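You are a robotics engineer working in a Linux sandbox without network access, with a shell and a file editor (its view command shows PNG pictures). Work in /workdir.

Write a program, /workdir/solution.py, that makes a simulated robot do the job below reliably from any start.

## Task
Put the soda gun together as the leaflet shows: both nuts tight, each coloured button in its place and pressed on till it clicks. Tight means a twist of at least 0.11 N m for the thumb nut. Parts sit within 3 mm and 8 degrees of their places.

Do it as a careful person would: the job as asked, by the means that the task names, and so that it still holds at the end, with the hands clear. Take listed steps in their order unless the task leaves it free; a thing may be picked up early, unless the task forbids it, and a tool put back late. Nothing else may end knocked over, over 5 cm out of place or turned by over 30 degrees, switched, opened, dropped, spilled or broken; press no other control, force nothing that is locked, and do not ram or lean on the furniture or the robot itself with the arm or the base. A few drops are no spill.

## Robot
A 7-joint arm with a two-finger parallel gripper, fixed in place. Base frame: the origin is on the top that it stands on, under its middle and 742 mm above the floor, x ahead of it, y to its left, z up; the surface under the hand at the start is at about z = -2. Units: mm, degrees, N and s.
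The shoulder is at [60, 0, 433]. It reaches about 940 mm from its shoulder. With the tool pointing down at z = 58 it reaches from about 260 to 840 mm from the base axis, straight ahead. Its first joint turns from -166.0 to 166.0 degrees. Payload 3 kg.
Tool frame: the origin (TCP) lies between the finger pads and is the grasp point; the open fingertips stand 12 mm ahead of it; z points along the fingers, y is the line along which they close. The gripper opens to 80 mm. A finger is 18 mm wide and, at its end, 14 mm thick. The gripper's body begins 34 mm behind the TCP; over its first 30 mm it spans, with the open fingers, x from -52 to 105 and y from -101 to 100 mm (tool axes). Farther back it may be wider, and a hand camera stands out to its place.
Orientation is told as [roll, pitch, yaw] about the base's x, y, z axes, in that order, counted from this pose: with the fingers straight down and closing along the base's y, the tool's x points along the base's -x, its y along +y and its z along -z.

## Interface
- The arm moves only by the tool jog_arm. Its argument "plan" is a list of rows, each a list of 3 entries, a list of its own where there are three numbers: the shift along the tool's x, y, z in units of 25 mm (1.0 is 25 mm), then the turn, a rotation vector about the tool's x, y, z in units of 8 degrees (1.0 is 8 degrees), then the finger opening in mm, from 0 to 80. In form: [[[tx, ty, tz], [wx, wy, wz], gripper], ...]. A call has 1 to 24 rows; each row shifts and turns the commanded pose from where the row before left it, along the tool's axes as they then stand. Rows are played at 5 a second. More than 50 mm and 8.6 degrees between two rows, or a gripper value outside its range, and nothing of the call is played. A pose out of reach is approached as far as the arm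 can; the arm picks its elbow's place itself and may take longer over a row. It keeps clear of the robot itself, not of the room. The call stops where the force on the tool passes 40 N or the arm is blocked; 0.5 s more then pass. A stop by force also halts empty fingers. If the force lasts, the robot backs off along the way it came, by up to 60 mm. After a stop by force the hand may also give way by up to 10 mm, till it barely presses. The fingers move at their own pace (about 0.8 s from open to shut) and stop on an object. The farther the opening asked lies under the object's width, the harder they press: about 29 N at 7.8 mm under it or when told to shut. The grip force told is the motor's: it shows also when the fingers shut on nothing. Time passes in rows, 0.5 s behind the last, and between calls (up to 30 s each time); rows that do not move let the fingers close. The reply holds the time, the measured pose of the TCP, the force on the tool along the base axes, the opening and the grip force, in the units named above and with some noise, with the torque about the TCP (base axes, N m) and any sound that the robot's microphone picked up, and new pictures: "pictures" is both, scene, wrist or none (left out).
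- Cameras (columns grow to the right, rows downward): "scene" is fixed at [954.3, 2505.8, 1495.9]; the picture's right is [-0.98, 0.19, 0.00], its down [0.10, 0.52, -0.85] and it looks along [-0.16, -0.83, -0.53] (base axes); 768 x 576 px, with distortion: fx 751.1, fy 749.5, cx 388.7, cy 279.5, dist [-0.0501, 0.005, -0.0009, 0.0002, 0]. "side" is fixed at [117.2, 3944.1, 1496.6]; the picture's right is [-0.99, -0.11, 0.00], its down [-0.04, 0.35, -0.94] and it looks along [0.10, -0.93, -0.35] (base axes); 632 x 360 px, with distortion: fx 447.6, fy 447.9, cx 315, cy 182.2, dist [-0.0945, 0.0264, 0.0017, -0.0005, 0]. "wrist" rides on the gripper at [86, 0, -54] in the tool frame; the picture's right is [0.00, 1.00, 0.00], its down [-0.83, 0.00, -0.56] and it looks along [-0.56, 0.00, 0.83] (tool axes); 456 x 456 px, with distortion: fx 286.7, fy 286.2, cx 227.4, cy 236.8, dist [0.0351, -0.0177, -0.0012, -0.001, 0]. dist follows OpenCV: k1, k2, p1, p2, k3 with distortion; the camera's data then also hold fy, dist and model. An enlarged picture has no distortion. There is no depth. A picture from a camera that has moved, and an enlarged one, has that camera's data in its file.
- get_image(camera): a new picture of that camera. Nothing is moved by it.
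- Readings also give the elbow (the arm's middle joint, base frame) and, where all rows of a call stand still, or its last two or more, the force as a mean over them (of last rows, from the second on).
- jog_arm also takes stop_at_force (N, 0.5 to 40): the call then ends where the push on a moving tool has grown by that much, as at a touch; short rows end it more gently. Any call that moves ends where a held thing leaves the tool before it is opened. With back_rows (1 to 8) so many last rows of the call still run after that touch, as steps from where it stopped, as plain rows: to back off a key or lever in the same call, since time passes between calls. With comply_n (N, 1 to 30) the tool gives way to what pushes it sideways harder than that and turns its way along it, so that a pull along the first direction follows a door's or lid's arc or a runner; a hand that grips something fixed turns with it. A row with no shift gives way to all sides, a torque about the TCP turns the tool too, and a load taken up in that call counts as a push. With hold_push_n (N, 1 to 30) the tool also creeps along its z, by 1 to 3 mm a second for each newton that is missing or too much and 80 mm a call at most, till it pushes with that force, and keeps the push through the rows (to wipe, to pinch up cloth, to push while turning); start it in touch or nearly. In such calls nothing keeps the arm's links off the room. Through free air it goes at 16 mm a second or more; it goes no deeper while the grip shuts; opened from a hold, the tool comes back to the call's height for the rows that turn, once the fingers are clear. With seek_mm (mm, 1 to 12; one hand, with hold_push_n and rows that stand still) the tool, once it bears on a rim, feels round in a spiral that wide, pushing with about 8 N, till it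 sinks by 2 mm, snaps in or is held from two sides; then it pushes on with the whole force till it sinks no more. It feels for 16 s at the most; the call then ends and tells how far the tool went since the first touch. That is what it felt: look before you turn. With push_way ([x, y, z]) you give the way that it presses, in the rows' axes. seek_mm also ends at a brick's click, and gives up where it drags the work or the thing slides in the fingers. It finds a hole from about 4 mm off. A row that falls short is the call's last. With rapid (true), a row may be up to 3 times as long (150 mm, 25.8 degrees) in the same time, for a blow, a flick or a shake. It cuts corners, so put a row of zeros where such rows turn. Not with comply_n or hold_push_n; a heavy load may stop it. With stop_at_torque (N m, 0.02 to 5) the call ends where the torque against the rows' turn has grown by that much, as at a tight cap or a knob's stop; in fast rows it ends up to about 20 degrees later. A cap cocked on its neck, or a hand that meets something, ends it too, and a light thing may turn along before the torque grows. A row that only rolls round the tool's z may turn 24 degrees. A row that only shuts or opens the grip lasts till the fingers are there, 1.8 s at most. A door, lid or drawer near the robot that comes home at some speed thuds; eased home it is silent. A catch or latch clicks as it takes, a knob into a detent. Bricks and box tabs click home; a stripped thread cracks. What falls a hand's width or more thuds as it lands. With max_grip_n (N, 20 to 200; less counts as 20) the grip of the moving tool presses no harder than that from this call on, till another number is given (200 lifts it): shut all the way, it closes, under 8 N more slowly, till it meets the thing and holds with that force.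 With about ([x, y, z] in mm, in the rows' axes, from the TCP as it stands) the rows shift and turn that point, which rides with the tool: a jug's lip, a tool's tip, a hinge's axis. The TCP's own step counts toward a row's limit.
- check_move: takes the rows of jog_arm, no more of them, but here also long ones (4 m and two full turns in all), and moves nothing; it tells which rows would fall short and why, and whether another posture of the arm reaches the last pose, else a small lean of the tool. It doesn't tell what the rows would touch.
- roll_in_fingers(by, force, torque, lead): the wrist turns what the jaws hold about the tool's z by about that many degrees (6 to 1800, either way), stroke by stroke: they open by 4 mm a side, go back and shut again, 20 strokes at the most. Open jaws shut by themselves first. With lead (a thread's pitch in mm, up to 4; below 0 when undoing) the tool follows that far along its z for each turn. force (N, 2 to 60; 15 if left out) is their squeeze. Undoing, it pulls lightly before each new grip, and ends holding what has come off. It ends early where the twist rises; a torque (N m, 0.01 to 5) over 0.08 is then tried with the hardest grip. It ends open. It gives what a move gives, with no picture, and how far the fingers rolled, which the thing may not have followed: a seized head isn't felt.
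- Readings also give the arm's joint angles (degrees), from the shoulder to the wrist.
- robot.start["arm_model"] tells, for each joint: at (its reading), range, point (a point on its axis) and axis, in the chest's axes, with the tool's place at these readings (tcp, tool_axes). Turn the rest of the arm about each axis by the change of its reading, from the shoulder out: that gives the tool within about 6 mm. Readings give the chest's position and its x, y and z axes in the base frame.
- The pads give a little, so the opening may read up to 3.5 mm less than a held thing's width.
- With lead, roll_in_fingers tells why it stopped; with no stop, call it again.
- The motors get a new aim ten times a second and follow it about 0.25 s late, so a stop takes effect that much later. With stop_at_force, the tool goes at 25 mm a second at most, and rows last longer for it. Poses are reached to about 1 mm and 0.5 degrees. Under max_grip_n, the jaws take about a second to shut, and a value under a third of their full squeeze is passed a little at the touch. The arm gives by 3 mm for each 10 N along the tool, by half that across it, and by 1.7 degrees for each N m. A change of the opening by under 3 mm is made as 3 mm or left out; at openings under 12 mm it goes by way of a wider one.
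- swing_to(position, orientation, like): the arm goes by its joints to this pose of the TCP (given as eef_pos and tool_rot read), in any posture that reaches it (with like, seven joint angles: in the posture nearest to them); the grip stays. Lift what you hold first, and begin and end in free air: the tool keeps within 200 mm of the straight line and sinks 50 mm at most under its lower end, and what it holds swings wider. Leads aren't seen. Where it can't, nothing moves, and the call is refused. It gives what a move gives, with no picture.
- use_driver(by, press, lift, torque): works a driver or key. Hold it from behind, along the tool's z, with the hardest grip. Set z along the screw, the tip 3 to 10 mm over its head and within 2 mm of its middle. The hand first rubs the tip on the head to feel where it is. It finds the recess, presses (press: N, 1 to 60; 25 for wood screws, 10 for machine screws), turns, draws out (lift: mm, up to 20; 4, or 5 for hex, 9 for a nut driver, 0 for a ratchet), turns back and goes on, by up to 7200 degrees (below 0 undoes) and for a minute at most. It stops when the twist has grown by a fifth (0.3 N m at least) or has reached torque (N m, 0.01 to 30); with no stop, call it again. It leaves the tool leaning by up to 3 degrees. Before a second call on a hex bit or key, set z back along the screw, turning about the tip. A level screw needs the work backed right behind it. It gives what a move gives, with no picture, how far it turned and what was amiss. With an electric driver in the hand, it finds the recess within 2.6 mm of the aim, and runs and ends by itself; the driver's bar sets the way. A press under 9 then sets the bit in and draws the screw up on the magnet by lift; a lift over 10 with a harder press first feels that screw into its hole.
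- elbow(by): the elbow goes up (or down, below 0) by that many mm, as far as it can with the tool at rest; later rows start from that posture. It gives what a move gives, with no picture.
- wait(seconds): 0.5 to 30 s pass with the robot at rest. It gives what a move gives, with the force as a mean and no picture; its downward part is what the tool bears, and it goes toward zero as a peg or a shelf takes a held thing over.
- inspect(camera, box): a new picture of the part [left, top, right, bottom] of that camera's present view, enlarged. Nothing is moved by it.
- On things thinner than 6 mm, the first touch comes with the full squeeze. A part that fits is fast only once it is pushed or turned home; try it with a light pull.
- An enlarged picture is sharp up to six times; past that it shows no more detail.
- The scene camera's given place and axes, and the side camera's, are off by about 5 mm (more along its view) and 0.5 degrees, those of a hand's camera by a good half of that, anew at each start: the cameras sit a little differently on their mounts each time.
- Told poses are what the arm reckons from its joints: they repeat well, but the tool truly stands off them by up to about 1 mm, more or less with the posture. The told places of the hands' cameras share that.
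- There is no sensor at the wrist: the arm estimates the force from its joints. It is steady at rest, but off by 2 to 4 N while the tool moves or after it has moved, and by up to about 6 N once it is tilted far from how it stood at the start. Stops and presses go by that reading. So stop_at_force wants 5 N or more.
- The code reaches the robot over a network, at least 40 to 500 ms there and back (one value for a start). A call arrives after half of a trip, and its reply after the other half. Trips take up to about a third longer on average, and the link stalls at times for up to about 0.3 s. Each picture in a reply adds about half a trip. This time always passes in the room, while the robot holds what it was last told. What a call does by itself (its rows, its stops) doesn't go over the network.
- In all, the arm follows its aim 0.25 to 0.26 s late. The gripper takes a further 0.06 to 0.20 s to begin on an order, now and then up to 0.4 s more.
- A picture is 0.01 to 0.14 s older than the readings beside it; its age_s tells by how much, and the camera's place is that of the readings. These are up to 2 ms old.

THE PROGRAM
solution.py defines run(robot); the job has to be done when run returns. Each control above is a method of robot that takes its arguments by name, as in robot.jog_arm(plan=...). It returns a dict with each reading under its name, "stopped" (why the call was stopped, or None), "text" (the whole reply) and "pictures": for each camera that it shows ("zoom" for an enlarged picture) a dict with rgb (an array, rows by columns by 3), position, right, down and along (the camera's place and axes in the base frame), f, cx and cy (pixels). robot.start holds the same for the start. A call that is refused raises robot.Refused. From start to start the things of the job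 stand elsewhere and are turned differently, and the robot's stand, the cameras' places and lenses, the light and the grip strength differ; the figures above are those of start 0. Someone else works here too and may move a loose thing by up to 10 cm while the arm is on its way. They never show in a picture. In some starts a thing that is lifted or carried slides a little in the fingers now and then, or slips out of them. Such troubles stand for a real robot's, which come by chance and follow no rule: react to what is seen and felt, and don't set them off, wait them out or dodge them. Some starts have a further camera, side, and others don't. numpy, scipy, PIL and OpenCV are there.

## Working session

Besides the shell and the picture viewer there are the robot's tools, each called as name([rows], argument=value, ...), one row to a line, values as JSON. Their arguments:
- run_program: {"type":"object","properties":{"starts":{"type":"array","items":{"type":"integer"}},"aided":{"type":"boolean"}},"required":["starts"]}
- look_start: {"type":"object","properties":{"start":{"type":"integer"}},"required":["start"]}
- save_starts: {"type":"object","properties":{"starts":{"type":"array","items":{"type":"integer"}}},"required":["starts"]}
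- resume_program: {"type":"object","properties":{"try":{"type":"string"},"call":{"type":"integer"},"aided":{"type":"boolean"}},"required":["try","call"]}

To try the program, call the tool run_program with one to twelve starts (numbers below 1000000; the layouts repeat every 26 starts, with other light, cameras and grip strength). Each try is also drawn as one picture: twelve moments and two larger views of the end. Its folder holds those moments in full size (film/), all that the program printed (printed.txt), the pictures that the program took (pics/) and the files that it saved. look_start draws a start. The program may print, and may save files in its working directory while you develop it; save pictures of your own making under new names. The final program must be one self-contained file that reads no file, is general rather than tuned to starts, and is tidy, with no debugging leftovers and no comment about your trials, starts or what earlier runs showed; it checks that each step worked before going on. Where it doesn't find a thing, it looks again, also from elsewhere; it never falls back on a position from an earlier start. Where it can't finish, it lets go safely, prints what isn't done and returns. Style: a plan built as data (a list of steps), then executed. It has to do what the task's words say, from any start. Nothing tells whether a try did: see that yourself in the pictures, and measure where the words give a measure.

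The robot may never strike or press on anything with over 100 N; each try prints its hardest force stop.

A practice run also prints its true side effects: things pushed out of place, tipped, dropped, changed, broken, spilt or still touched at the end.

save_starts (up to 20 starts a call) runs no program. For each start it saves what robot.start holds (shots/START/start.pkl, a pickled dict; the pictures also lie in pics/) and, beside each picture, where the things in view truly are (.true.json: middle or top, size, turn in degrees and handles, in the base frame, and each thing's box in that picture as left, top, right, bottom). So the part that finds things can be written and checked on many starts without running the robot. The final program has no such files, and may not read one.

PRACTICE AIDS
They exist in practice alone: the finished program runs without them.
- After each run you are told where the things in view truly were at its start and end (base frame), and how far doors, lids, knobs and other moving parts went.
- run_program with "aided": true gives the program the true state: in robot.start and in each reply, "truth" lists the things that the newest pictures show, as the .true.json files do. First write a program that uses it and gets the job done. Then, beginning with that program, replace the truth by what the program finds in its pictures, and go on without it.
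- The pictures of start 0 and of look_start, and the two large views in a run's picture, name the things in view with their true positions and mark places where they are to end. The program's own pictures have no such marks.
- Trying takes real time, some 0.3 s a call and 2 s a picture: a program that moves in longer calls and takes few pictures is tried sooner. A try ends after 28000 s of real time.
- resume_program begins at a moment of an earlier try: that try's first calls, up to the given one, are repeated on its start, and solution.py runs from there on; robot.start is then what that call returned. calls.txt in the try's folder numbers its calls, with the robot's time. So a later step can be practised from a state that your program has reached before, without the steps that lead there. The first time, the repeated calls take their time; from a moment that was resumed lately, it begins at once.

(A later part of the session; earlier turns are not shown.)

```bash
cd /workdir && cat src/50_gun.py src/60_parts.py
```

```text
# ---------------------------------------------------------------- finding the gun

GUN_HEIGHT = 70.0
BORES = np.array([[x, y, 0.0] for y in (-13, 13) for x in (27, 0, -27)])
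STUDS = np.array([[56.0, 0.0, 0.0], [-56.0, 0.0, 0.0]])
BORE_EDGES = joined([circle(bore, 6.75) for bore in BORES])
LABEL_DOTS = np.array([[x, y, 3 - GUN_HEIGHT] for y in (41, 63) for x in (35, 0, -35)])
BASE_PLATE = box((-170, 100), (-45, 81), (-GUN_HEIGHT, 3 - GUN_HEIGHT))
HOSE = [(-160, 0, -15), (-188, -1, -17), (-200, -18, -21), (-205, -60, -30), (-205, -108, -29),
        (-205, -126, -42), (-205, -128, -70)]
GUN_HEAD = box((-68, 68), (-26, 26), (-29, 0))
GUN_BODY = [GUN_HEAD, rod((-150, 0, -15), (-68, 0, -15), 18),
            box((68, 90), (-17, 17), (-42, 0)), box((90, 106), (-11, 11), (-54, -16)),
            box((-119, -111), (-24, 24), (-67, 3)), box((-126, -104), (-22, 22), (-67, -25)),
            box((-60, 60), (-15, 15), (-67, -29)),
            *(rod(start, end, 9) for start, end in zip(HOSE, HOSE[1:]))]
GUN_FITTINGS = [BASE_PLATE, rod(HOSE[-1], HOSE[-1] + 5 * Z, 16),
                *(rod(stud, stud + 15 * Z, 2.5) for stud in STUDS)]


def spot_gun(shot, level):
    """The gun's frame, but for half a turn, from six black spots on a dark face; or None."""
    grey = shot.tone.mean(2)
    bore = 13.5 * shot.focal / (shot.eye[2] - level)
    reach = int(round(0.8 * bore))
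    ring = cv2.circle(np.zeros((2 * reach + 1,) * 2, np.uint8), (reach, reach), reach, 1)
    darker = cv2.GaussianBlur(grey, (0, 0), bore / 8) < 0.7 * cv2.erode(grey, ring)
    middles = cv2.connectedComponentsWithStats(darker.astype(np.uint8))[3][1:]
    spots = shot.on_level(middles, level)
    found = []
    for one, other in combinations(spots, 2):
        size = norm(one - other) / 26
        if abs(size - 1) < 0.15:
            frame = Frame((one + other) / 2, bearing(one - other) + 90)
            gaps = norm(frame.at(size * BORES)[:, None] - spots, axis=2)
            shade = shot.colours(frame.at([[x, 0, 0] for x in (-40, -13, 13, 40)])).mean()
            if gaps.min(1).max() < 4 and shade < 105:
                six = spots[gaps.argmin(1)]
                found.append((shade, Frame(six.mean(0), bearing(BORES[:, 0] @ six))))
    return min(found, key=lambda entry: entry[0])[1] if found else None


def label_contrast(shot, gun):
    """How much brighter the label's dots are than the black between them."""
    between = [[x, y, LABEL_DOTS[0, 2]] for y in (41, 63) for x in (-49, -17, 17, 49)]
    return (np.median(shot.colours(gun.at(LABEL_DOTS)).max(1))
            - np.median(shot.colours(gun.at(between)).max(1)))


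def fit_mount(shots, gun):
    """The camera's mount and the gun's frame that fit pictures of the bores from all sides."""
    def bores(values, shot):
        shot.remount(values[:6])
        return Frame(values[6:9], values[9]).edges(BORE_EDGES)

    sightings = []
    for shot in shots:
        seen = spot_gun(shot, gun.origin[2])
        if seen:
            seen.yaw = gun.yaw + wrap(2 * (seen.yaw - gun.yaw)) / 2
            values, _ = fit(lambda v, _: Frame(v[:3], v[3]).edges(BORE_EDGES),
                            np.r_[seen.origin, seen.yaw], [shot], (3, 1), [10, 10, 10, 3], 1)
            sightings.append((shot, shot.pixels(Frame(values[:3], values[3]).at(BORE_EDGES[0]))))
    if len(sightings) < 4:
        raise Trouble("the bores were not seen from enough sides")
    guess = np.r_[np.zeros(6), gun.origin, gun.yaw]
    slack = np.array([3, 3, 4, 0.3, 0.3, 0.3, 20, 20, 20, 5])
    rough = least_squares(lambda v: np.concatenate(
        [(shot.pixels(bores(v, shot)[0]) - pixels).ravel() / 10 for shot, pixels in sightings]
        + [(v - guess) / slack]), guess, x_scale=slack).x
    values, support = fit(bores, rough, [shot for shot, _ in sightings], (2, 1.5), slack, 1)
    if support < 0.6:
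        raise Trouble("the pictures of the gun do not agree")
    return values[:6], Frame(values[6:9], values[9])


# ---------------------------------------------------------------- the parts


@dataclass(frozen=True)
class Turned:
    """A round kind of part.

    profile: (height, radius) from foot to head. rims: such circles that show inside the outline.
    holds: where it can be gripped, as (from height, to height, width); the best comes first.
    """
    name: str
    count: int
    profile: tuple
    rims: tuple
    holds: tuple

    @property
    def height(self):
        return self.profile[-1][0]

    @property
    def radius(self):
        return max(radius for _, radius in self.profile)

    @property
    def barrels(self):
        return [(low, high, radius) for (low, radius), (high, _) in zip(self.profile, self.profile[1:])
                if high - low > 4]

    @property
    def solids(self):
        return [rod(-self.height / 2 * Z, (min(high + 2.5, self.height) - self.height / 2) * Z, radius)
                for _, high, radius in self.barrels]

    @lru_cache(maxsize=None)
    def outline(self, slant):
        """The edges that show from slant degrees off the axis, toward x."""
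        heights, radii = np.array(self.profile).T
        view = turn(slant * Y) @ Z

        def blocked(points, way):
            rays = points[:, None] + np.geomspace(0.2, 40, 40)[:, None] * way
            within = np.interp(rays[..., 2], heights, radii, 0, 0) - norm(rays[..., :2], axis=2)
            return (within > 0.02).any(1)

        edges = []
        for height, radius in sorted({*self.profile, *self.rims}):
            points, tangents = circle(height * Z, radius, 4 * round(radius))
            shown = ~blocked(points, -view) | ((height, radius) in self.rims)
            edges.append((points[shown], tangents[shown]))
        for (low, high, radius), side in product(self.barrels, (-Y, Y)):
            count = round((high - low) * view[0] / 1.6)
            edges.append(line(radius * side + low * Z, radius * side + high * Z, count))
        points, tangents = joined(edges)
        shown = ~blocked(points, view)
        return points[shown] - self.height / 2 * Z, tangents[shown]

    def edges(self, view):
        points, tangents = self.outline(2 * round(np.degrees(np.arccos(view[2].clip(-1, 1))) / 2))
        x, y = unit(view[:2] + 1e-6)
        spin = np.array([[x, y, 0], [-y, x, 0], [0, 0, 1]])
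        return points @ spin, tangents @ spin


class Plate:
    name, count, height, radius = "button plate", 1, 6, 73
    holds = ((-1.3, 6, 52),)
    solids = [box((-68, 68), (-26, 26), (-3, 3))]
    face = joined([*(circle(bore + 3 * Z, 5.6, 14) for bore in BORES),
                   *(circle(stud + 3 * Z, 3.3, 8) for stud in STUDS), rectangle(-68, 68, -26, 26, 3, 8)])

    def edges(self, view):
        return self.face


VALVE = Turned("valve", 6, ((0, 5), (1.4, 6.5), (17.4, 6.5), (17.5, 5), (33.5, 5), (36, 3.5)),
               ((36, 3.5), (17.4, 6.5), (13.3, 6.5), (5.3, 6.5), (0, 5)),
               ((17.4, 36, 10), (25, 36, 10), (0.5, 17.4, 13)))
NUT = Turned("thumb nut", 2, ((0, 7.8), (2, 7.8), (2.1, 5.7), (7.9, 5.7), (8, 9.3), (17.5, 9.3), (19, 8.55)),
             ((19, 8.55), (2, 7.8), (0, 7.8), (0, 3)), ((8, 19, 19), (11.5, 19, 19)))
BUTTON = Turned("button", 6, ((0, 8), (11.8, 8), (13, 6.85)),
                ((13, 6.85), (0, 8), (0, 5.8)), ((0.5, 13, 16), (5.5, 7.5, 16)))
PLATE = Plate()
PLATE_REST = [box(along, (-half, half), (-20, -7)) for along, half in (((-54, -37), 36), ((-37, 37), 7),
                                                                       ((37, 54), 36))]
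# The height of the plate's middle and its lean: on the table, on its rest, or partly on both.
PLATE_LEANS = ((3, 0 * X), (17, 0 * X), (11, 16 * X), (15, 27 * X), (12, 7 * Y))
KINDS = (VALVE, PLATE, NUT, BUTTON)


@dataclass(eq=False)
class Part:
    """Its z runs from foot to head.

    score: how well the pictures bear it out. sunk: the height up to which it is hidden.
    """
    kind: object
    middle: np.ndarray
    axes: np.ndarray
    score: float = 0.0
    colour: np.ndarray = None
    sunk: float = -1.0

    @property
    def axis(self):
        return self.axes[:, 2]

    @property
    def stance(self):
        """1 if it stands, 0 if it lies on its side, -1 if it stands on its head."""
        return round(self.axis[2])

    @property
    def solids(self):
        return [solid.moved(self.middle, self.axes) for solid in self.kind.solids]

    @property
    def skin(self):
        return np.concatenate([solid.skin(8) for solid in self.solids])

    def at(self, height):
        return self.middle + (height - self.kind.height / 2) * self.axis

    def keeps_off(self, solids):
        return clearance(self.at(self.kind.height * np.array([[0.25], [0.75]])), solids).min() > 1

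    def moved(self, place, axes):
        return replace(self, middle=place + axes @ self.middle, axes=axes @ self.axes)

    def relative_to(self, place, axes):
        return self.moved(-place @ axes, axes.T)

    def nudged(self, change):
        return replace(self, middle=self.middle + change[:3], axes=turn(change[3:]) @ self.axes)

    def edges(self, eye, like=None):
        """The edges that show from the eye; like: a nearby pose that decides which ones those are."""
        like = like or self
        points, tangents = self.kind.edges(unit(eye - like.middle) @ like.axes)
        shown = points[:, 2] > self.sunk - self.kind.height / 2
        return self.middle + points[shown] @ self.axes.T, tangents[shown] @ self.axes.T


def standing(kind, foot, yaw=0.0):
    return Part(kind, foot + kind.height / 2 * Z, turn(yaw * Z))


def rests(kind):
    """The ways in which a part of that kind can rest on the origin."""
    if kind is PLATE:
        return [Part(kind, height * Z, turn(yaw * Z) @ turn(lean))
                for height, lean in PLATE_LEANS for yaw in range(0, 360 if lean.any() else 180, 4)]
    upright = standing(kind, np.zeros(3))
    lying = [Part(kind, kind.radius * Z, axes_about(heading(float(angle))))
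             for angle in range(0, 360, 10 if kind is VALVE else 20)]
    return [upright, replace(upright, axes=turn(180 * X)), *lying]


# ---------------------------------------------------------------- finding things on the table

ASKEW = np.diag([2, 2, 1, 2, 2, 6.0])[[0, 1, 5, 2, 3, 4]]
ON_TABLE = ASKEW[:4]
FAINT, FAIR, GOOD, CERTAIN = 0.24, 0.3, 0.36, 0.48  # scores


def edge_field(image):
    """The edges as complex numbers: the angle is twice the edge's, the size 1 on a clear edge."""
    tone = np.log(image.clip(0) + 40)
    slopes = (cv2.Scharr(tone, -1, 0, 1) - 1j * cv2.Scharr(tone, -1, 1, 0)) / 32
    nearby = cv2.dilate((np.abs(slopes) ** 2).sum(2), np.ones((3, 3)))
    return (slopes ** 2).sum(2) / (nearby + 0.035 ** 2)


def flattened(shot, grid):
    """The picture as it falls on a level grid of points."""
    blur = 0.45 * norm(grid[0, 1] - grid[0, 0]) * shot.scale(grid.mean((0, 1)))
    tone = cv2.GaussianBlur(shot.rgb, (0, 0), np.clip(blur, 0.4, 8))
    return sample(tone, shot.pixels(grid), cv2.INTER_CUBIC)


def level_grid(frame, xs, ys, z):
    return frame.at(np.stack(np.broadcast_arrays(xs, ys[:, None], z), -1))


def spot_parts(shots, area, half, shapes, bench):
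    """Where the shapes may rest within half (x, y) of the area's origin; the likeliest first."""
    lift, rim, taken = 10.0, 76, bench.taken(shapes[0].kind)
    cell = int(np.clip(min(shot.eye[2] - area.origin[2] for shot in shots) / 9, 20, 40))
    counts = np.ceil(2 * np.array(half) / cell).astype(int)
    xs, ys = (np.arange(-rim, count * cell + rim) - count * cell // 2 for count in counts)
    grid = level_grid(area, xs, ys, lift)
    views = [(area.local(shot.eye), edge_field(flattened(shot, grid)), shot.shows(grid)) for shot in shots]
    busy = np.any([(np.abs(field) > 0.6) & shown for _, field, shown in views], 0)
    views = [(eye, sliding_window_view(field * shown, (cell, cell)),
              sliding_window_view(shown, (cell, cell))) for eye, field, shown in views]

    def agreement(shape, column, row, rise):
        agreed, seen = 0, 0.3
        for eye, field, shown in views:
            eye = eye - [xs[column + cell // 2], ys[row + cell // 2], rise]
            points, tangents = shape.edges(eye)
            rays = np.stack([points, points + 0.1 * tangents]) - eye
            here, ahead = (eye + rays * (lift - rise - eye[2]) / rays[..., 2:]) @ [1, 1j, 0]
            at = (row + here.imag.round().astype(int).clip(-rim, rim),
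                  column + here.real.round().astype(int).clip(-rim, rim))
            expected = np.exp(-2j * np.angle(ahead - here)).astype(np.complex64)
            agreed += np.einsum("i,ijk", expected, field[at]).real / len(here)
            seen += shown[at].sum(0, np.uint8) / len(here)
        return agreed / seen

    found = []
    for column, row in product(*(rim + cell * np.arange(count) for count in counts)):
        places = grid[row:row + cell:4, column:column + cell:4]
        places = places[clearance(places, taken) > shapes[0].kind.radius / 4]
        if busy[row - 8:row + cell + 8, column - 8:column + cell + 8].sum() < 15:
            continue
        for rise in {rise for rise in bench.floor(places) - area.origin[2] if rise > -lift}:
            scores = np.array([agreement(shape, column, row, rise) for shape in shapes])
            best = scores.max(0)
            for y, x in np.argwhere((best > 0.18) & (best == cv2.dilate(best, np.ones((11, 11))))):
                shape = replace(shapes[scores[:, y, x].argmax()], score=best[y, x])
                found.append(shape.moved(area.at([xs[column + x], ys[row + y], rise]), turn(area.yaw * Z)))
    return sorted((part for part in found if part.keeps_off(taken)), key=lambda part: -part.score)


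def slide(part, shot, slack=1.5, normal=None):
    """The part, moved by up to slack mm to where the picture bears it out best.

    It is moved in the plane with that normal, or else across the line of sight.
    """
    points, tangents = part.edges(shot.eye)
    pixels, normals = shot.across(points, tangents)
    step, reach = shot.scale(part.middle) / 2, round(2 * slack)
    corner = pixels.min(0) - step * (reach + 2)
    cells = ((pixels - corner) / step).round().astype(int).clip(0, 600)
    grid = corner + step * np.stack(np.meshgrid(*map(np.arange, cells.max(0) + reach + 3)), -1)
    field = edge_field(sample(cv2.GaussianBlur(shot.rgb, (0, 0), max(0.45 * step, 0.5)), grid, cv2.INTER_CUBIC))
    around = sliding_window_view(field, (2 * reach + 1,) * 2)[cells[:, 1] - reach, cells[:, 0] - reach]
    shown = shot.shows(points)
    scores = np.tensordot(shown * (normals @ [1j, 1]) ** 2, around, 1).real
    row, column = np.unravel_index(scores.argmax(), scores.shape)
    ray = unit(part.middle - shot.eye)
    shift = shot.axes[:, :2] @ [column - reach, row - reach] / 2
    normal = ray if normal is None else normal
    return replace(part, middle=part.middle + shift - ray * (normal @ shift) / (normal @ ray),
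                   score=scores.max() / max(shown.sum(), 0.6 * len(points)))


def likeliest(parts):
    return max(parts, key=lambda part: part.score)


def refine(part, shots, freedom, reaches=(1.5, 0.7, 0.4)):
    """The part, laid closely on the pictures.

    freedom: rows of (shift, turn); each is a way in which the part may be off, by a likely amount.
    """
    values, _ = fit(lambda v, shot: part.nudged(v @ freedom).edges(shot.eye, part),
                    np.zeros(len(freedom)), shots, reaches, np.ones(len(freedom)))
    part = part.nudged(values @ freedom)
    weights = [min(0.5 + shot.shows(part.edges(shot.eye)[0]).mean(), 1) for shot in shots]
    return replace(part, score=sum(slide(part, shot).score for shot in shots) / max(sum(weights), 1))


def recognise(shots, area, half, kinds, bench):
    """The parts of these kinds that seem to rest in the area, besides those that are known."""
    found = [refine(guess, shots, ASKEW if kind is PLATE else ON_TABLE, (2, 1)) for kind in kinds
             for guess in spot_parts(shots, area, half, rests(kind), bench)[:10]]
    return sorted(found, key=lambda part: -part.score)


def colour_round(centre, radius, shots):
    return np.median([shot.colours(circle(centre, radius)[0]) for shot in shots], (0, 1))


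def right_way_up(button, shots):
    """A button that stands on one end; on its head if it shows a dark socket in a bright ring."""
    socket, ring = (colour_round(button.middle + BUTTON.height / 2 * Z, radius, shots).sum()
                    for radius in (2.5, 6.6))
    return refine(replace(button, axes=turn(180 * X * (socket < 0.7 * ring))), shots, ON_TABLE)


def tint(colour):
    """A colour without its brightness."""
    return np.divide(colour, np.sum(colour, -1, keepdims=True) + 1e-6)


def hue(colour):
    """The same, as a way from grey: of length 1 for strong colours, and shorter for pale ones."""
    way = tint(colour) - 1 / 3
    return way / norm(way, axis=-1, keepdims=True).clip(0.2)


def spot_leaflet(shots, table):
    """Solids round the leaflet and what is kept beside it, from its foot: where wood meets paper."""
    xs, ys = np.arange(-450, 450, 1.5), np.arange(-440, -110, 1.5)
    grid = level_grid(table, xs, ys, 0)
    shown = [shot.shows(grid) for shot in shots]
    colours = sum(flattened(shot, grid).clip(1) * (seen[..., None] + 1e-3) for shot, seen in zip(shots, shown))
    hue_steps = norm(tint(colours[4:]) - tint(colours[:-4]), axis=2)
    border = np.pad(np.tanh(hue_steps / 0.06), ((2, 2), (0, 0))) * np.any(shown, 0)
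    lines = []
    for angle in np.arange(-25, 25, 0.25):
        rows = np.arange(len(ys))[:, None] + np.round(xs * np.tan(np.radians(angle)) / 1.5).astype(int)
        total = np.cumsum(border[rows.clip(0, len(ys) - 1), np.arange(len(xs))] - 0.35, 1)
        for count in range(240, 330, 3):
            runs = total[:, count:] - total[:, :-count]
            row, first = np.unravel_index(runs.argmax(), runs.shape)
            lines.append((runs.max(), ys[row], angle, xs[first], xs[first + count]))
    score, y, angle, first, last = max(lines)
    if score < 0:
        raise Trouble("the leaflet was not found")
    ends = np.array([first - 15, last + 15]) / np.cos(np.radians(angle))
    sheet = box(ends, (-200, 0), (-20, 320)).moved(np.zeros(3), turn(18 * X))
    foot = Frame(table.at([0, y, 0]), table.yaw + angle)
    return foot.solids([sheet, box(ends, (-230, -100), (0, 305)), box((last, 700), (-230, -50), (0, 120))])


def spot_rack(shots, table):
    """The valve stand, a broad blue patch, as a list of one solid; an empty list if there is none."""
    grid = level_grid(table, np.arange(104, 460, 2), np.arange(-180, 220, 2), 14)
    votes = 0
    for shot in shots:
        red, _, blue = np.moveaxis(shot.colours(grid), -1, 0)
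        votes = votes + shot.shows(grid) * np.sign(blue - 1.33 * red)
    patches = (votes > 0).astype(np.uint8)
    for change, size in ((cv2.MORPH_CLOSE, 11), (cv2.MORPH_OPEN, 33)):
        patches = cv2.morphologyEx(patches, change, cv2.getStructuringElement(cv2.MORPH_ELLIPSE, (size, size)))
    outlines = cv2.findContours(patches, cv2.RETR_EXTERNAL, cv2.CHAIN_APPROX_SIMPLE)[0]
    return [Solid(grid[round(y), round(x)] - 7 * Z, turn((table.yaw + angle) * Z), np.array([*size, 5]) + 2)
            for (x, y), size, angle in map(cv2.minAreaRect, outlines)]
```

```bash
cd /workdir && cat src/70_bench.py src/80_scout.py
```

```text
# ---------------------------------------------------------------- getting about

PALM_SKIN = np.concatenate([solid.skin(12) for solid in PALM])
# Ever wider ways round: least height, least and greatest radius, share of the tilt that is kept.
DETOURS = ((0, 0, 999, 1), (120, 0, 999, 1), (160, 330, 740, 1), (200, 380, 680, 1), (230, 400, 640, 0),
           (400, 430, 620, 0))


@lru_cache(maxsize=None)
def finger_skin(opening):
    return np.concatenate([solid.skin(5) for solid in fingers(opening)])


class Bench:
    """What is known to stand where."""

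    def __init__(self, gun):
        self.gun = gun
        self.table = Frame(gun.origin - GUN_HEIGHT * Z, gun.yaw)
        self.screens = STAND + gun.solids(GUN_BODY)
        self.furniture = self.table.solids([box((-400, 400), (-500, -230), (0, 300))])
        self.low_things = gun.solids(GUN_FITTINGS)
        self.ledges = gun.solids([BASE_PLATE, GUN_HEAD])
        self.plate_rest, self.loose, self.fitted = [], [], []

    def floor(self, points):
        """The height of the table, or of the highest flat thing, under the points."""
        heights = np.full(points.shape[:-1], self.table.origin[2])
        for ledge in self.ledges + [part.solids[0] for part in self.fitted if part.kind is PLATE]:
            local = (points - ledge.middle) @ ledge.axes
            over = (np.abs(local) < ledge.half)[..., :2].all(-1) & (local[..., 2] > -ledge.half[2])
            heights = np.where(over, heights.clip(ledge.middle[2] + ledge.half[2]), heights)
        return heights

    def add(self, part):
        """Notes a loose part; where the plate is first seen, its rest is under it."""
        self.loose.append(part)
        if part.kind is PLATE and not self.plate_rest:
            self.plate_rest = [solid.moved(part.middle, part.axes) for solid in PLATE_REST]

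    def missing(self):
        """The kinds of which not every part is accounted for."""
        known = [part.kind for part in self.loose + self.fitted]
        return [kind for kind in KINDS if known.count(kind) < kind.count]

    @property
    def large_things(self):
        return self.screens + self.furniture

    def obstacles(self, but=None):
        parts = [solid for part in self.loose + self.fitted if part is not but for solid in part.solids]
        return self.large_things + self.low_things + self.plate_rest + parts

    def taken(self, kind):
        """Where no loose part of that kind can be; the plate may lie across small things."""
        return self.large_things if kind is PLATE else self.obstacles()

    def free_sight(self, point, eyes):
        """How far the lines of sight from the eyes to the point stay from all that could hide it."""
        rays = point + np.geomspace(14, 300, 30)[:, None] * unit(eyes - point)[..., None, :]
        return clearance(rays, self.large_things).min(-1)


class Pilot:
    """Chooses poses that are clear and within reach, and takes the hand there."""

    def __init__(self, arm, bench):
        self.arm, self.bench = arm, bench
        self.held = None  # the part between the fingers, in the tool's frame

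    def open_wide(self):
        if self.held:
            raise Trouble(f"the {self.held.kind.name} is still in the hand")
        if self.arm.width < 75:
            self.arm.grip(80)

    def hand_room(self, place, axes, obstacles, opening, load=None):
        """How far the hand and its load stay from the obstacles, in each of its places."""
        def placed(points):
            return place[:, None] + points @ axes.transpose(0, 2, 1)

        palm, pads = placed(PALM_SKIN), placed(finger_skin(round(opening)))
        top = self.bench.table.origin[2]
        gaps = [clearance(palm, obstacles, 30) - 2, clearance(pads, obstacles, 30),
                palm[..., 2] - top - 2, 6 * (pads[..., 2] - top)]
        if load:
            gaps.append(clearance(placed(load.skin), obstacles, 30) + 6)
        return np.concatenate(gaps, 1).min(1)

    def room_along(self, path, *conditions):
        """The least of that along straight lines through poses, of which the last is likely the tightest."""
        def room(poses):
            return self.hand_room(poses[:, :3], hand_axes(poses[:, 3], poses[:, 4]), *conditions).min()

        at_end = room(path[-1:])
        return at_end if at_end < 0.5 or len(path) == 1 else room(stations(path, 9))

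    def arm_room(self, postures):
        """How far wrist and forearm stay from the table and the large things, in each posture."""
        place, axes, pivots, hinges = self.arm.linkage.frames(postures)
        links = np.concatenate([np.linspace(place - 137 * axes[..., 2], place - 247 * axes[..., 2], 4),
                                np.linspace(pivots[:, 5], pivots[:, 3], 6),
                                [pivots[:, 5] + 45 * hinges[:, 5], pivots[:, 5] - 45 * hinges[:, 5]]])
        gaps = clearance(links, self.bench.large_things)
        return np.minimum(gaps, links[..., 2] - self.bench.table.origin[2]).min(0) - 58

    def posture_for(self, path):
        """The best posture at the path's first pose from which the arm can follow it, or None."""
        linkage, rated = self.arm.linkage, []
        ends = linkage.postures_for(path[-1])
        if len(ends):
            rooms = self.arm_room(ends)
            costs = linkage.discomfort(ends) + 3 * (20 - rooms).clip(0)
            rated = [ends[index] for index in costs.argsort() if rooms[index] > 0]
        starts = (start for end in rated for start in linkage.solve(path[0], end[None])
                  if np.abs(start - end).max() < 40 and self.arm_room(start[None])[0] > 0)
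        return next(starts, None)

    def route(self, goal, last, detours):
        """Postures that lead to the goal and its posture, by the first of the detours that is clear."""
        arm, top = self.arm, self.bench.table.origin[2]
        obstacles = self.bench.obstacles() + [box((-2e3, 2e3), (-2e3, 2e3), (top - 200, top + 40))]

        def rooms(postures):
            hand = self.hand_room(*arm.linkage.frames(postures)[:2], obstacles, arm.width, self.held)
            return np.array([hand.min(), self.arm_room(postures).min()])

        ends = np.array([arm.joints, last])
        needed = np.minimum(20, rooms(ends) - 1)
        for height, near, far, lean in detours:
            over = np.array([arm.pose, goal]) * [1, 1, 1, 1, lean]
            offsets = over[:, :2] - SHOULDER[:2]
            over[:, :2] = SHOULDER[:2] + unit(offsets) * norm(offsets, axis=1)[:, None].clip(near, far)
            over[:, 2] = over[:, 2].clip(top + height)
            stops = [stop for pose, end in zip(over, ends) for stop in arm.linkage.solve(pose, end[None])
                     if np.abs(stop - end).max() > 1]
            if (rooms(stations([ends[0], *stops, last], 2 / LEVERS)) >= needed).all():
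                return [*stops, last]
        return []

    def approach(self, paths, costs, room):
        """Goes to the first pose of the best of the paths, and gives that path's index.

        room(index) tells how many mm a path has to spare; the fewer, the more it costs.
        """
        costs = (costs + strain(paths.reshape(-1, 5)).reshape(len(paths), -1).max(1)
                 + np.abs(wrap(paths[:, 0, 3] - self.arm.pose[3])) / 200)
        queue = sorted((cost, True, index) for index, cost in enumerate(costs) if np.isfinite(cost))
        failed, refusals = np.zeros((0, 5)), 0
        while queue and len(failed) < 150:
            cost, unchecked, index = heapq.heappop(queue)
            path = paths[index]
            if (np.abs(failed - path[-1]) < [12, 12, 12, 1, 1]).all(1).any():
                continue
            if unchecked:
                spare = room(index)
                if spare > 0.5:
                    heapq.heappush(queue, (cost + max(20 / spare - 2, 0), False, index))
                continue
            posture = self.posture_for(path)
            stops = [] if posture is None else self.route(path[0], posture, DETOURS[refusals % len(DETOURS):])
            if not all(map(self.arm.swing, stops)):
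                refusals += 1
            elif stops and (len(path) == 1 or self.arm.can_follow(path[1:])):
                return index
            failed = np.r_[failed, path[-1:]]
        raise NoWay("no clear way was found")

    def visit(self, poses, costs):
        """Takes the open hand to the best of the poses that are well above the table."""
        obstacles, top = self.bench.obstacles(), self.bench.table.origin[2]
        self.open_wide()
        self.approach(poses[:, None], np.where(poses[:, 2] > top + 70, costs, np.inf),
                      lambda index: self.room_along(poses[[index]], obstacles, 80) - 10)

    def look(self, point, radius, distance, others=(), side=None):
        """A slanting picture of the point, from another direction than the other shots."""
        farther, yaws, tilts = choices((0, 60, 130, 230), range(0, 360, 15), (-20, -10, 0, 10, 20, 30))
        poses = view_poses(point, distance + farther, yaws, tilts)
        eyes = eyes_at(poses)
        ways = unit(eyes - point)
        costs = farther / 100 + np.abs(tilts) / 15 + (18 - self.bench.free_sight(point, eyes)).clip(0) / 2
        for shot in others:
            costs += 8 * (0.7 - norm(ways - unit(shot.eye - point), axis=1)).clip(0)
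        if side is not None:
            costs -= 4 * ways @ side
        self.visit(poses, costs)
        return self.snapshot(point, radius)

    def snapshot(self, point, radius):
        """A picture from here, with all ruled out that stands before the point."""
        shot = self.arm.shoot(point, radius)
        ray = point + np.outer((0, 10), unit(shot.eye - point))
        return shot.hide([solid for solid in self.bench.screens
                          if radius > 100 or np.diff(solid.distance(ray))[0] < 0])


# ---------------------------------------------------------------- looking about

COLOURS = {"yellow": (180, 150, 55), "orange": (170, 95, 45), "blue": (55, 75, 150),
           "red": (140, 48, 45), "white": (170, 168, 180), "green": (52, 105, 70)}


@dataclass(frozen=True)
class Search:
    """Tiles to be pictured: their middles in the table's frame, their half size, and from how far."""
    tiles: list
    half: tuple
    distance: float


WHOLE_TABLE = Search([(x, y, 0) for row, y in enumerate((-150, 30, 210))
                      for x in (-365, -135, 95, 325)[::(-1) ** row]], (118, 93), 380)
BY_THE_GUN = Search([(x * side - 60, 45 * side, 0) for side in (1, -1) for x in (-110, 0, 110)], (60, 50), 230)
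ON_THE_GUN = Search([(0, 0, GUN_HEIGHT)], (70, 30), 230)


def sight_gun(arm):
    """Looks round from high up till the gun is seen; gives its rough frame and a close picture."""
    def swing_to_any(poses):
        postures = np.concatenate([arm.linkage.postures_for(pose) for pose in poses])
        if len(postures):
            arm.swing(postures[arm.linkage.discomfort(postures).round(-1).argmin()])

    arm.opening = 80.0
    arm.move(np.r_[arm.place[:2], max(arm.place[2], 430), arm.pose[3:]])
    first = bearing(arm.place - SHOULDER) + 20
    for way in sorted((25, -45, 80), key=lambda angle: abs(angle - first)) + [50, -10, -80]:
        swing_to_any([np.r_[SHOULDER + 430 * heading(way), way, 24]])
        gun = spot_gun(arm.shoot(), GUN_HEIGHT - 4)
        if gun:
            swing_to_any(view_poses(gun.origin, distance, bearing(gun.origin - SHOULDER), 30)
                         for distance in (400, 460, 340))
            shot = arm.shoot(gun.origin, 110)
            gun = spot_gun(shot, gun.origin[2])
        if gun:
            return max((Frame(gun.origin, gun.yaw + half) for half in (0, 180)),
                       key=lambda frame: label_contrast(shot, frame)), shot
    raise Trouble("the gun was not found")


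def measure_gun(arm):
    """Circles the gun, to learn both where it is and how the camera sits on the hand."""
    gun, shot = sight_gun(arm)
    pilot, shots, way = Pilot(arm, Bench(gun)), [shot], bearing(gun.origin - SHOULDER)
    changes = choices((0, -40, -80), (0, -15, 15), (0, -10, 10, 20))
    for view in ((260, 0, 0), (170, 0, 30), (150, -75, 0), (160, 5, -15), (150, 85, 0),
                 (160, 165, -15), (180, 165, 25), (260, 100, 0)):
        distances, yaws, tilts = (changes.T + view).T
        pilot.visit(view_poses(gun.origin, distances, way + yaws, tilts), [0.1, 0.3, 0.4] @ np.abs(changes))
        shots.append(arm.shoot(gun.origin, 60))
    arm.mount, gun = fit_mount(shots, gun)
    return gun


class Scout:
    """Finds what stands on the table."""

    def __init__(self, pilot):
        self.pilot, self.bench = pilot, pilot.bench
        self.last_seen = []  # parts that were lost from sight, as they were last known
        self.sweeps = 0

    def map_furniture(self):
        table, shots = self.bench.table, []
        for x, y in ((-150, -210), (130, -210), (220, -20)):
            shots.append(self.pilot.look(table.at([x, y, 0]), 330, 500, side=table.along(Y) / 2))
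        self.bench.furniture = spot_leaflet(shots, table)
        racks = spot_rack(shots, table)
        self.bench.low_things += racks
        self.bench.ledges += racks

    def sweep(self, search):
        """Pictures each tile from two sides; gives what may be missing parts."""
        table = self.bench.table
        side = heading(table.yaw + 90 + 50 * self.sweeps)
        self.sweeps += 1
        tiles = [(point, []) for point in table.at(search.tiles)]
        for way in (1, -1):
            for point, shots in tiles[::way]:
                offset = (point - SHOULDER) * [1, 1, 0]
                aim = point + 10 * Z + unit(offset) * (np.clip(norm(offset), 200, 830) - norm(offset))
                with suppress(NoWay):
                    shots.append(self.pilot.look(aim, max(search.half) + 30, search.distance, shots, way * side))
        return [part for point, shots in tiles if shots
                for part in recognise(shots, Frame(point, table.yaw), search.half, self.bench.missing(), self.bench)]

    def examine(self, guess):
        """Looks closely from two sides, or three in doubt; notes and tells whether a part is there."""
        shots = []

        def look():
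            shots.append(self.pilot.look(guess.middle, 38 + guess.kind.radius, 165 + guess.kind.radius, shots))
            return shots[-1]

        area = Frame(np.r_[guess.middle[:2], self.bench.floor(guess.middle)], 0)
        kinds, reach = ([PLATE], 45) if guess.kind is PLATE else ([VALVE, NUT, BUTTON], 20)
        for part in recognise([look(), look()], area, (reach, reach), kinds, self.bench)[:1]:
            if (part.kind in self.bench.missing() and part.score > GOOD
                    and (part.score > CERTAIN or slide(part, look()).score > FAIR)):
                part = right_way_up(part, shots) if part.kind is BUTTON and part.stance else part
                self.bench.add(replace(part, colour=colour_round(part.middle, 3, shots)))
                return True
        return False

    def follow_up(self, guesses):
        """Examines the likeliest guesses, till several in a row have come to nothing."""
        misses = []
        for guess in sorted(guesses, key=lambda part: -part.score):
            if (len(misses) < 6 and guess.score > FAINT and guess.kind in self.bench.missing()
                    and guess.keeps_off(self.bench.taken(guess.kind))
                    and all(norm(guess.middle - miss) > 14 for miss in misses)):
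                misses.append(guess.middle)
                with suppress(NoWay):
                    if self.examine(guess):
                        misses.clear()

    def take_stock(self):
        """Searches for the parts that are missing: where they were, round there, then everywhere."""
        lost, self.last_seen = self.last_seen, []
        self.follow_up(lost)
        nearby = Search([self.bench.table.local(part.middle) * [1, 1, 0] for part in lost], (130, 130), 380)
        for search in (nearby, WHOLE_TABLE, BY_THE_GUN, ON_THE_GUN):
            if self.bench.missing() and search.tiles:
                self.follow_up(self.sweep(search))

    def lose(self, part, shift=0):
        """Notes that the part is no longer where it was thought to be, but perhaps so far from there."""
        if part in self.bench.loose:
            self.bench.loose.remove(part)
        middle = np.r_[part.middle[:2], self.bench.floor(part.middle) + 10] + shift
        self.last_seen.append(replace(part, middle=middle, score=1.0))

    def known(self, kind, colour):
        """The loose parts of that kind; of buttons, the one of that colour."""
        parts = [part for part in self.bench.loose if part.kind is kind]
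        if not (colour and parts):
            return parts
        buttons = parts + [part for part in self.bench.fitted if part.kind is kind]
        gaps = norm(hue([part.colour for part in buttons])[:, None] - hue(list(COLOURS.values())), axis=2)
        return [buttons[index] for index, name in zip(*linear_sum_assignment(gaps ** 2))
                if list(COLOURS)[name] == colour and gaps[index, name] < 0.65 and index < len(parts)]

    def find(self, kind, colour):
        """The same, after a search if one is needed."""
        if kind in self.bench.missing():
            self.take_stock()
        if not self.known(kind, colour):
            for doubtful in self.known(kind, None):
                self.lose(doubtful)
            raise Trouble(f"the {kind.name} was not found")
        return self.known(kind, colour)
```

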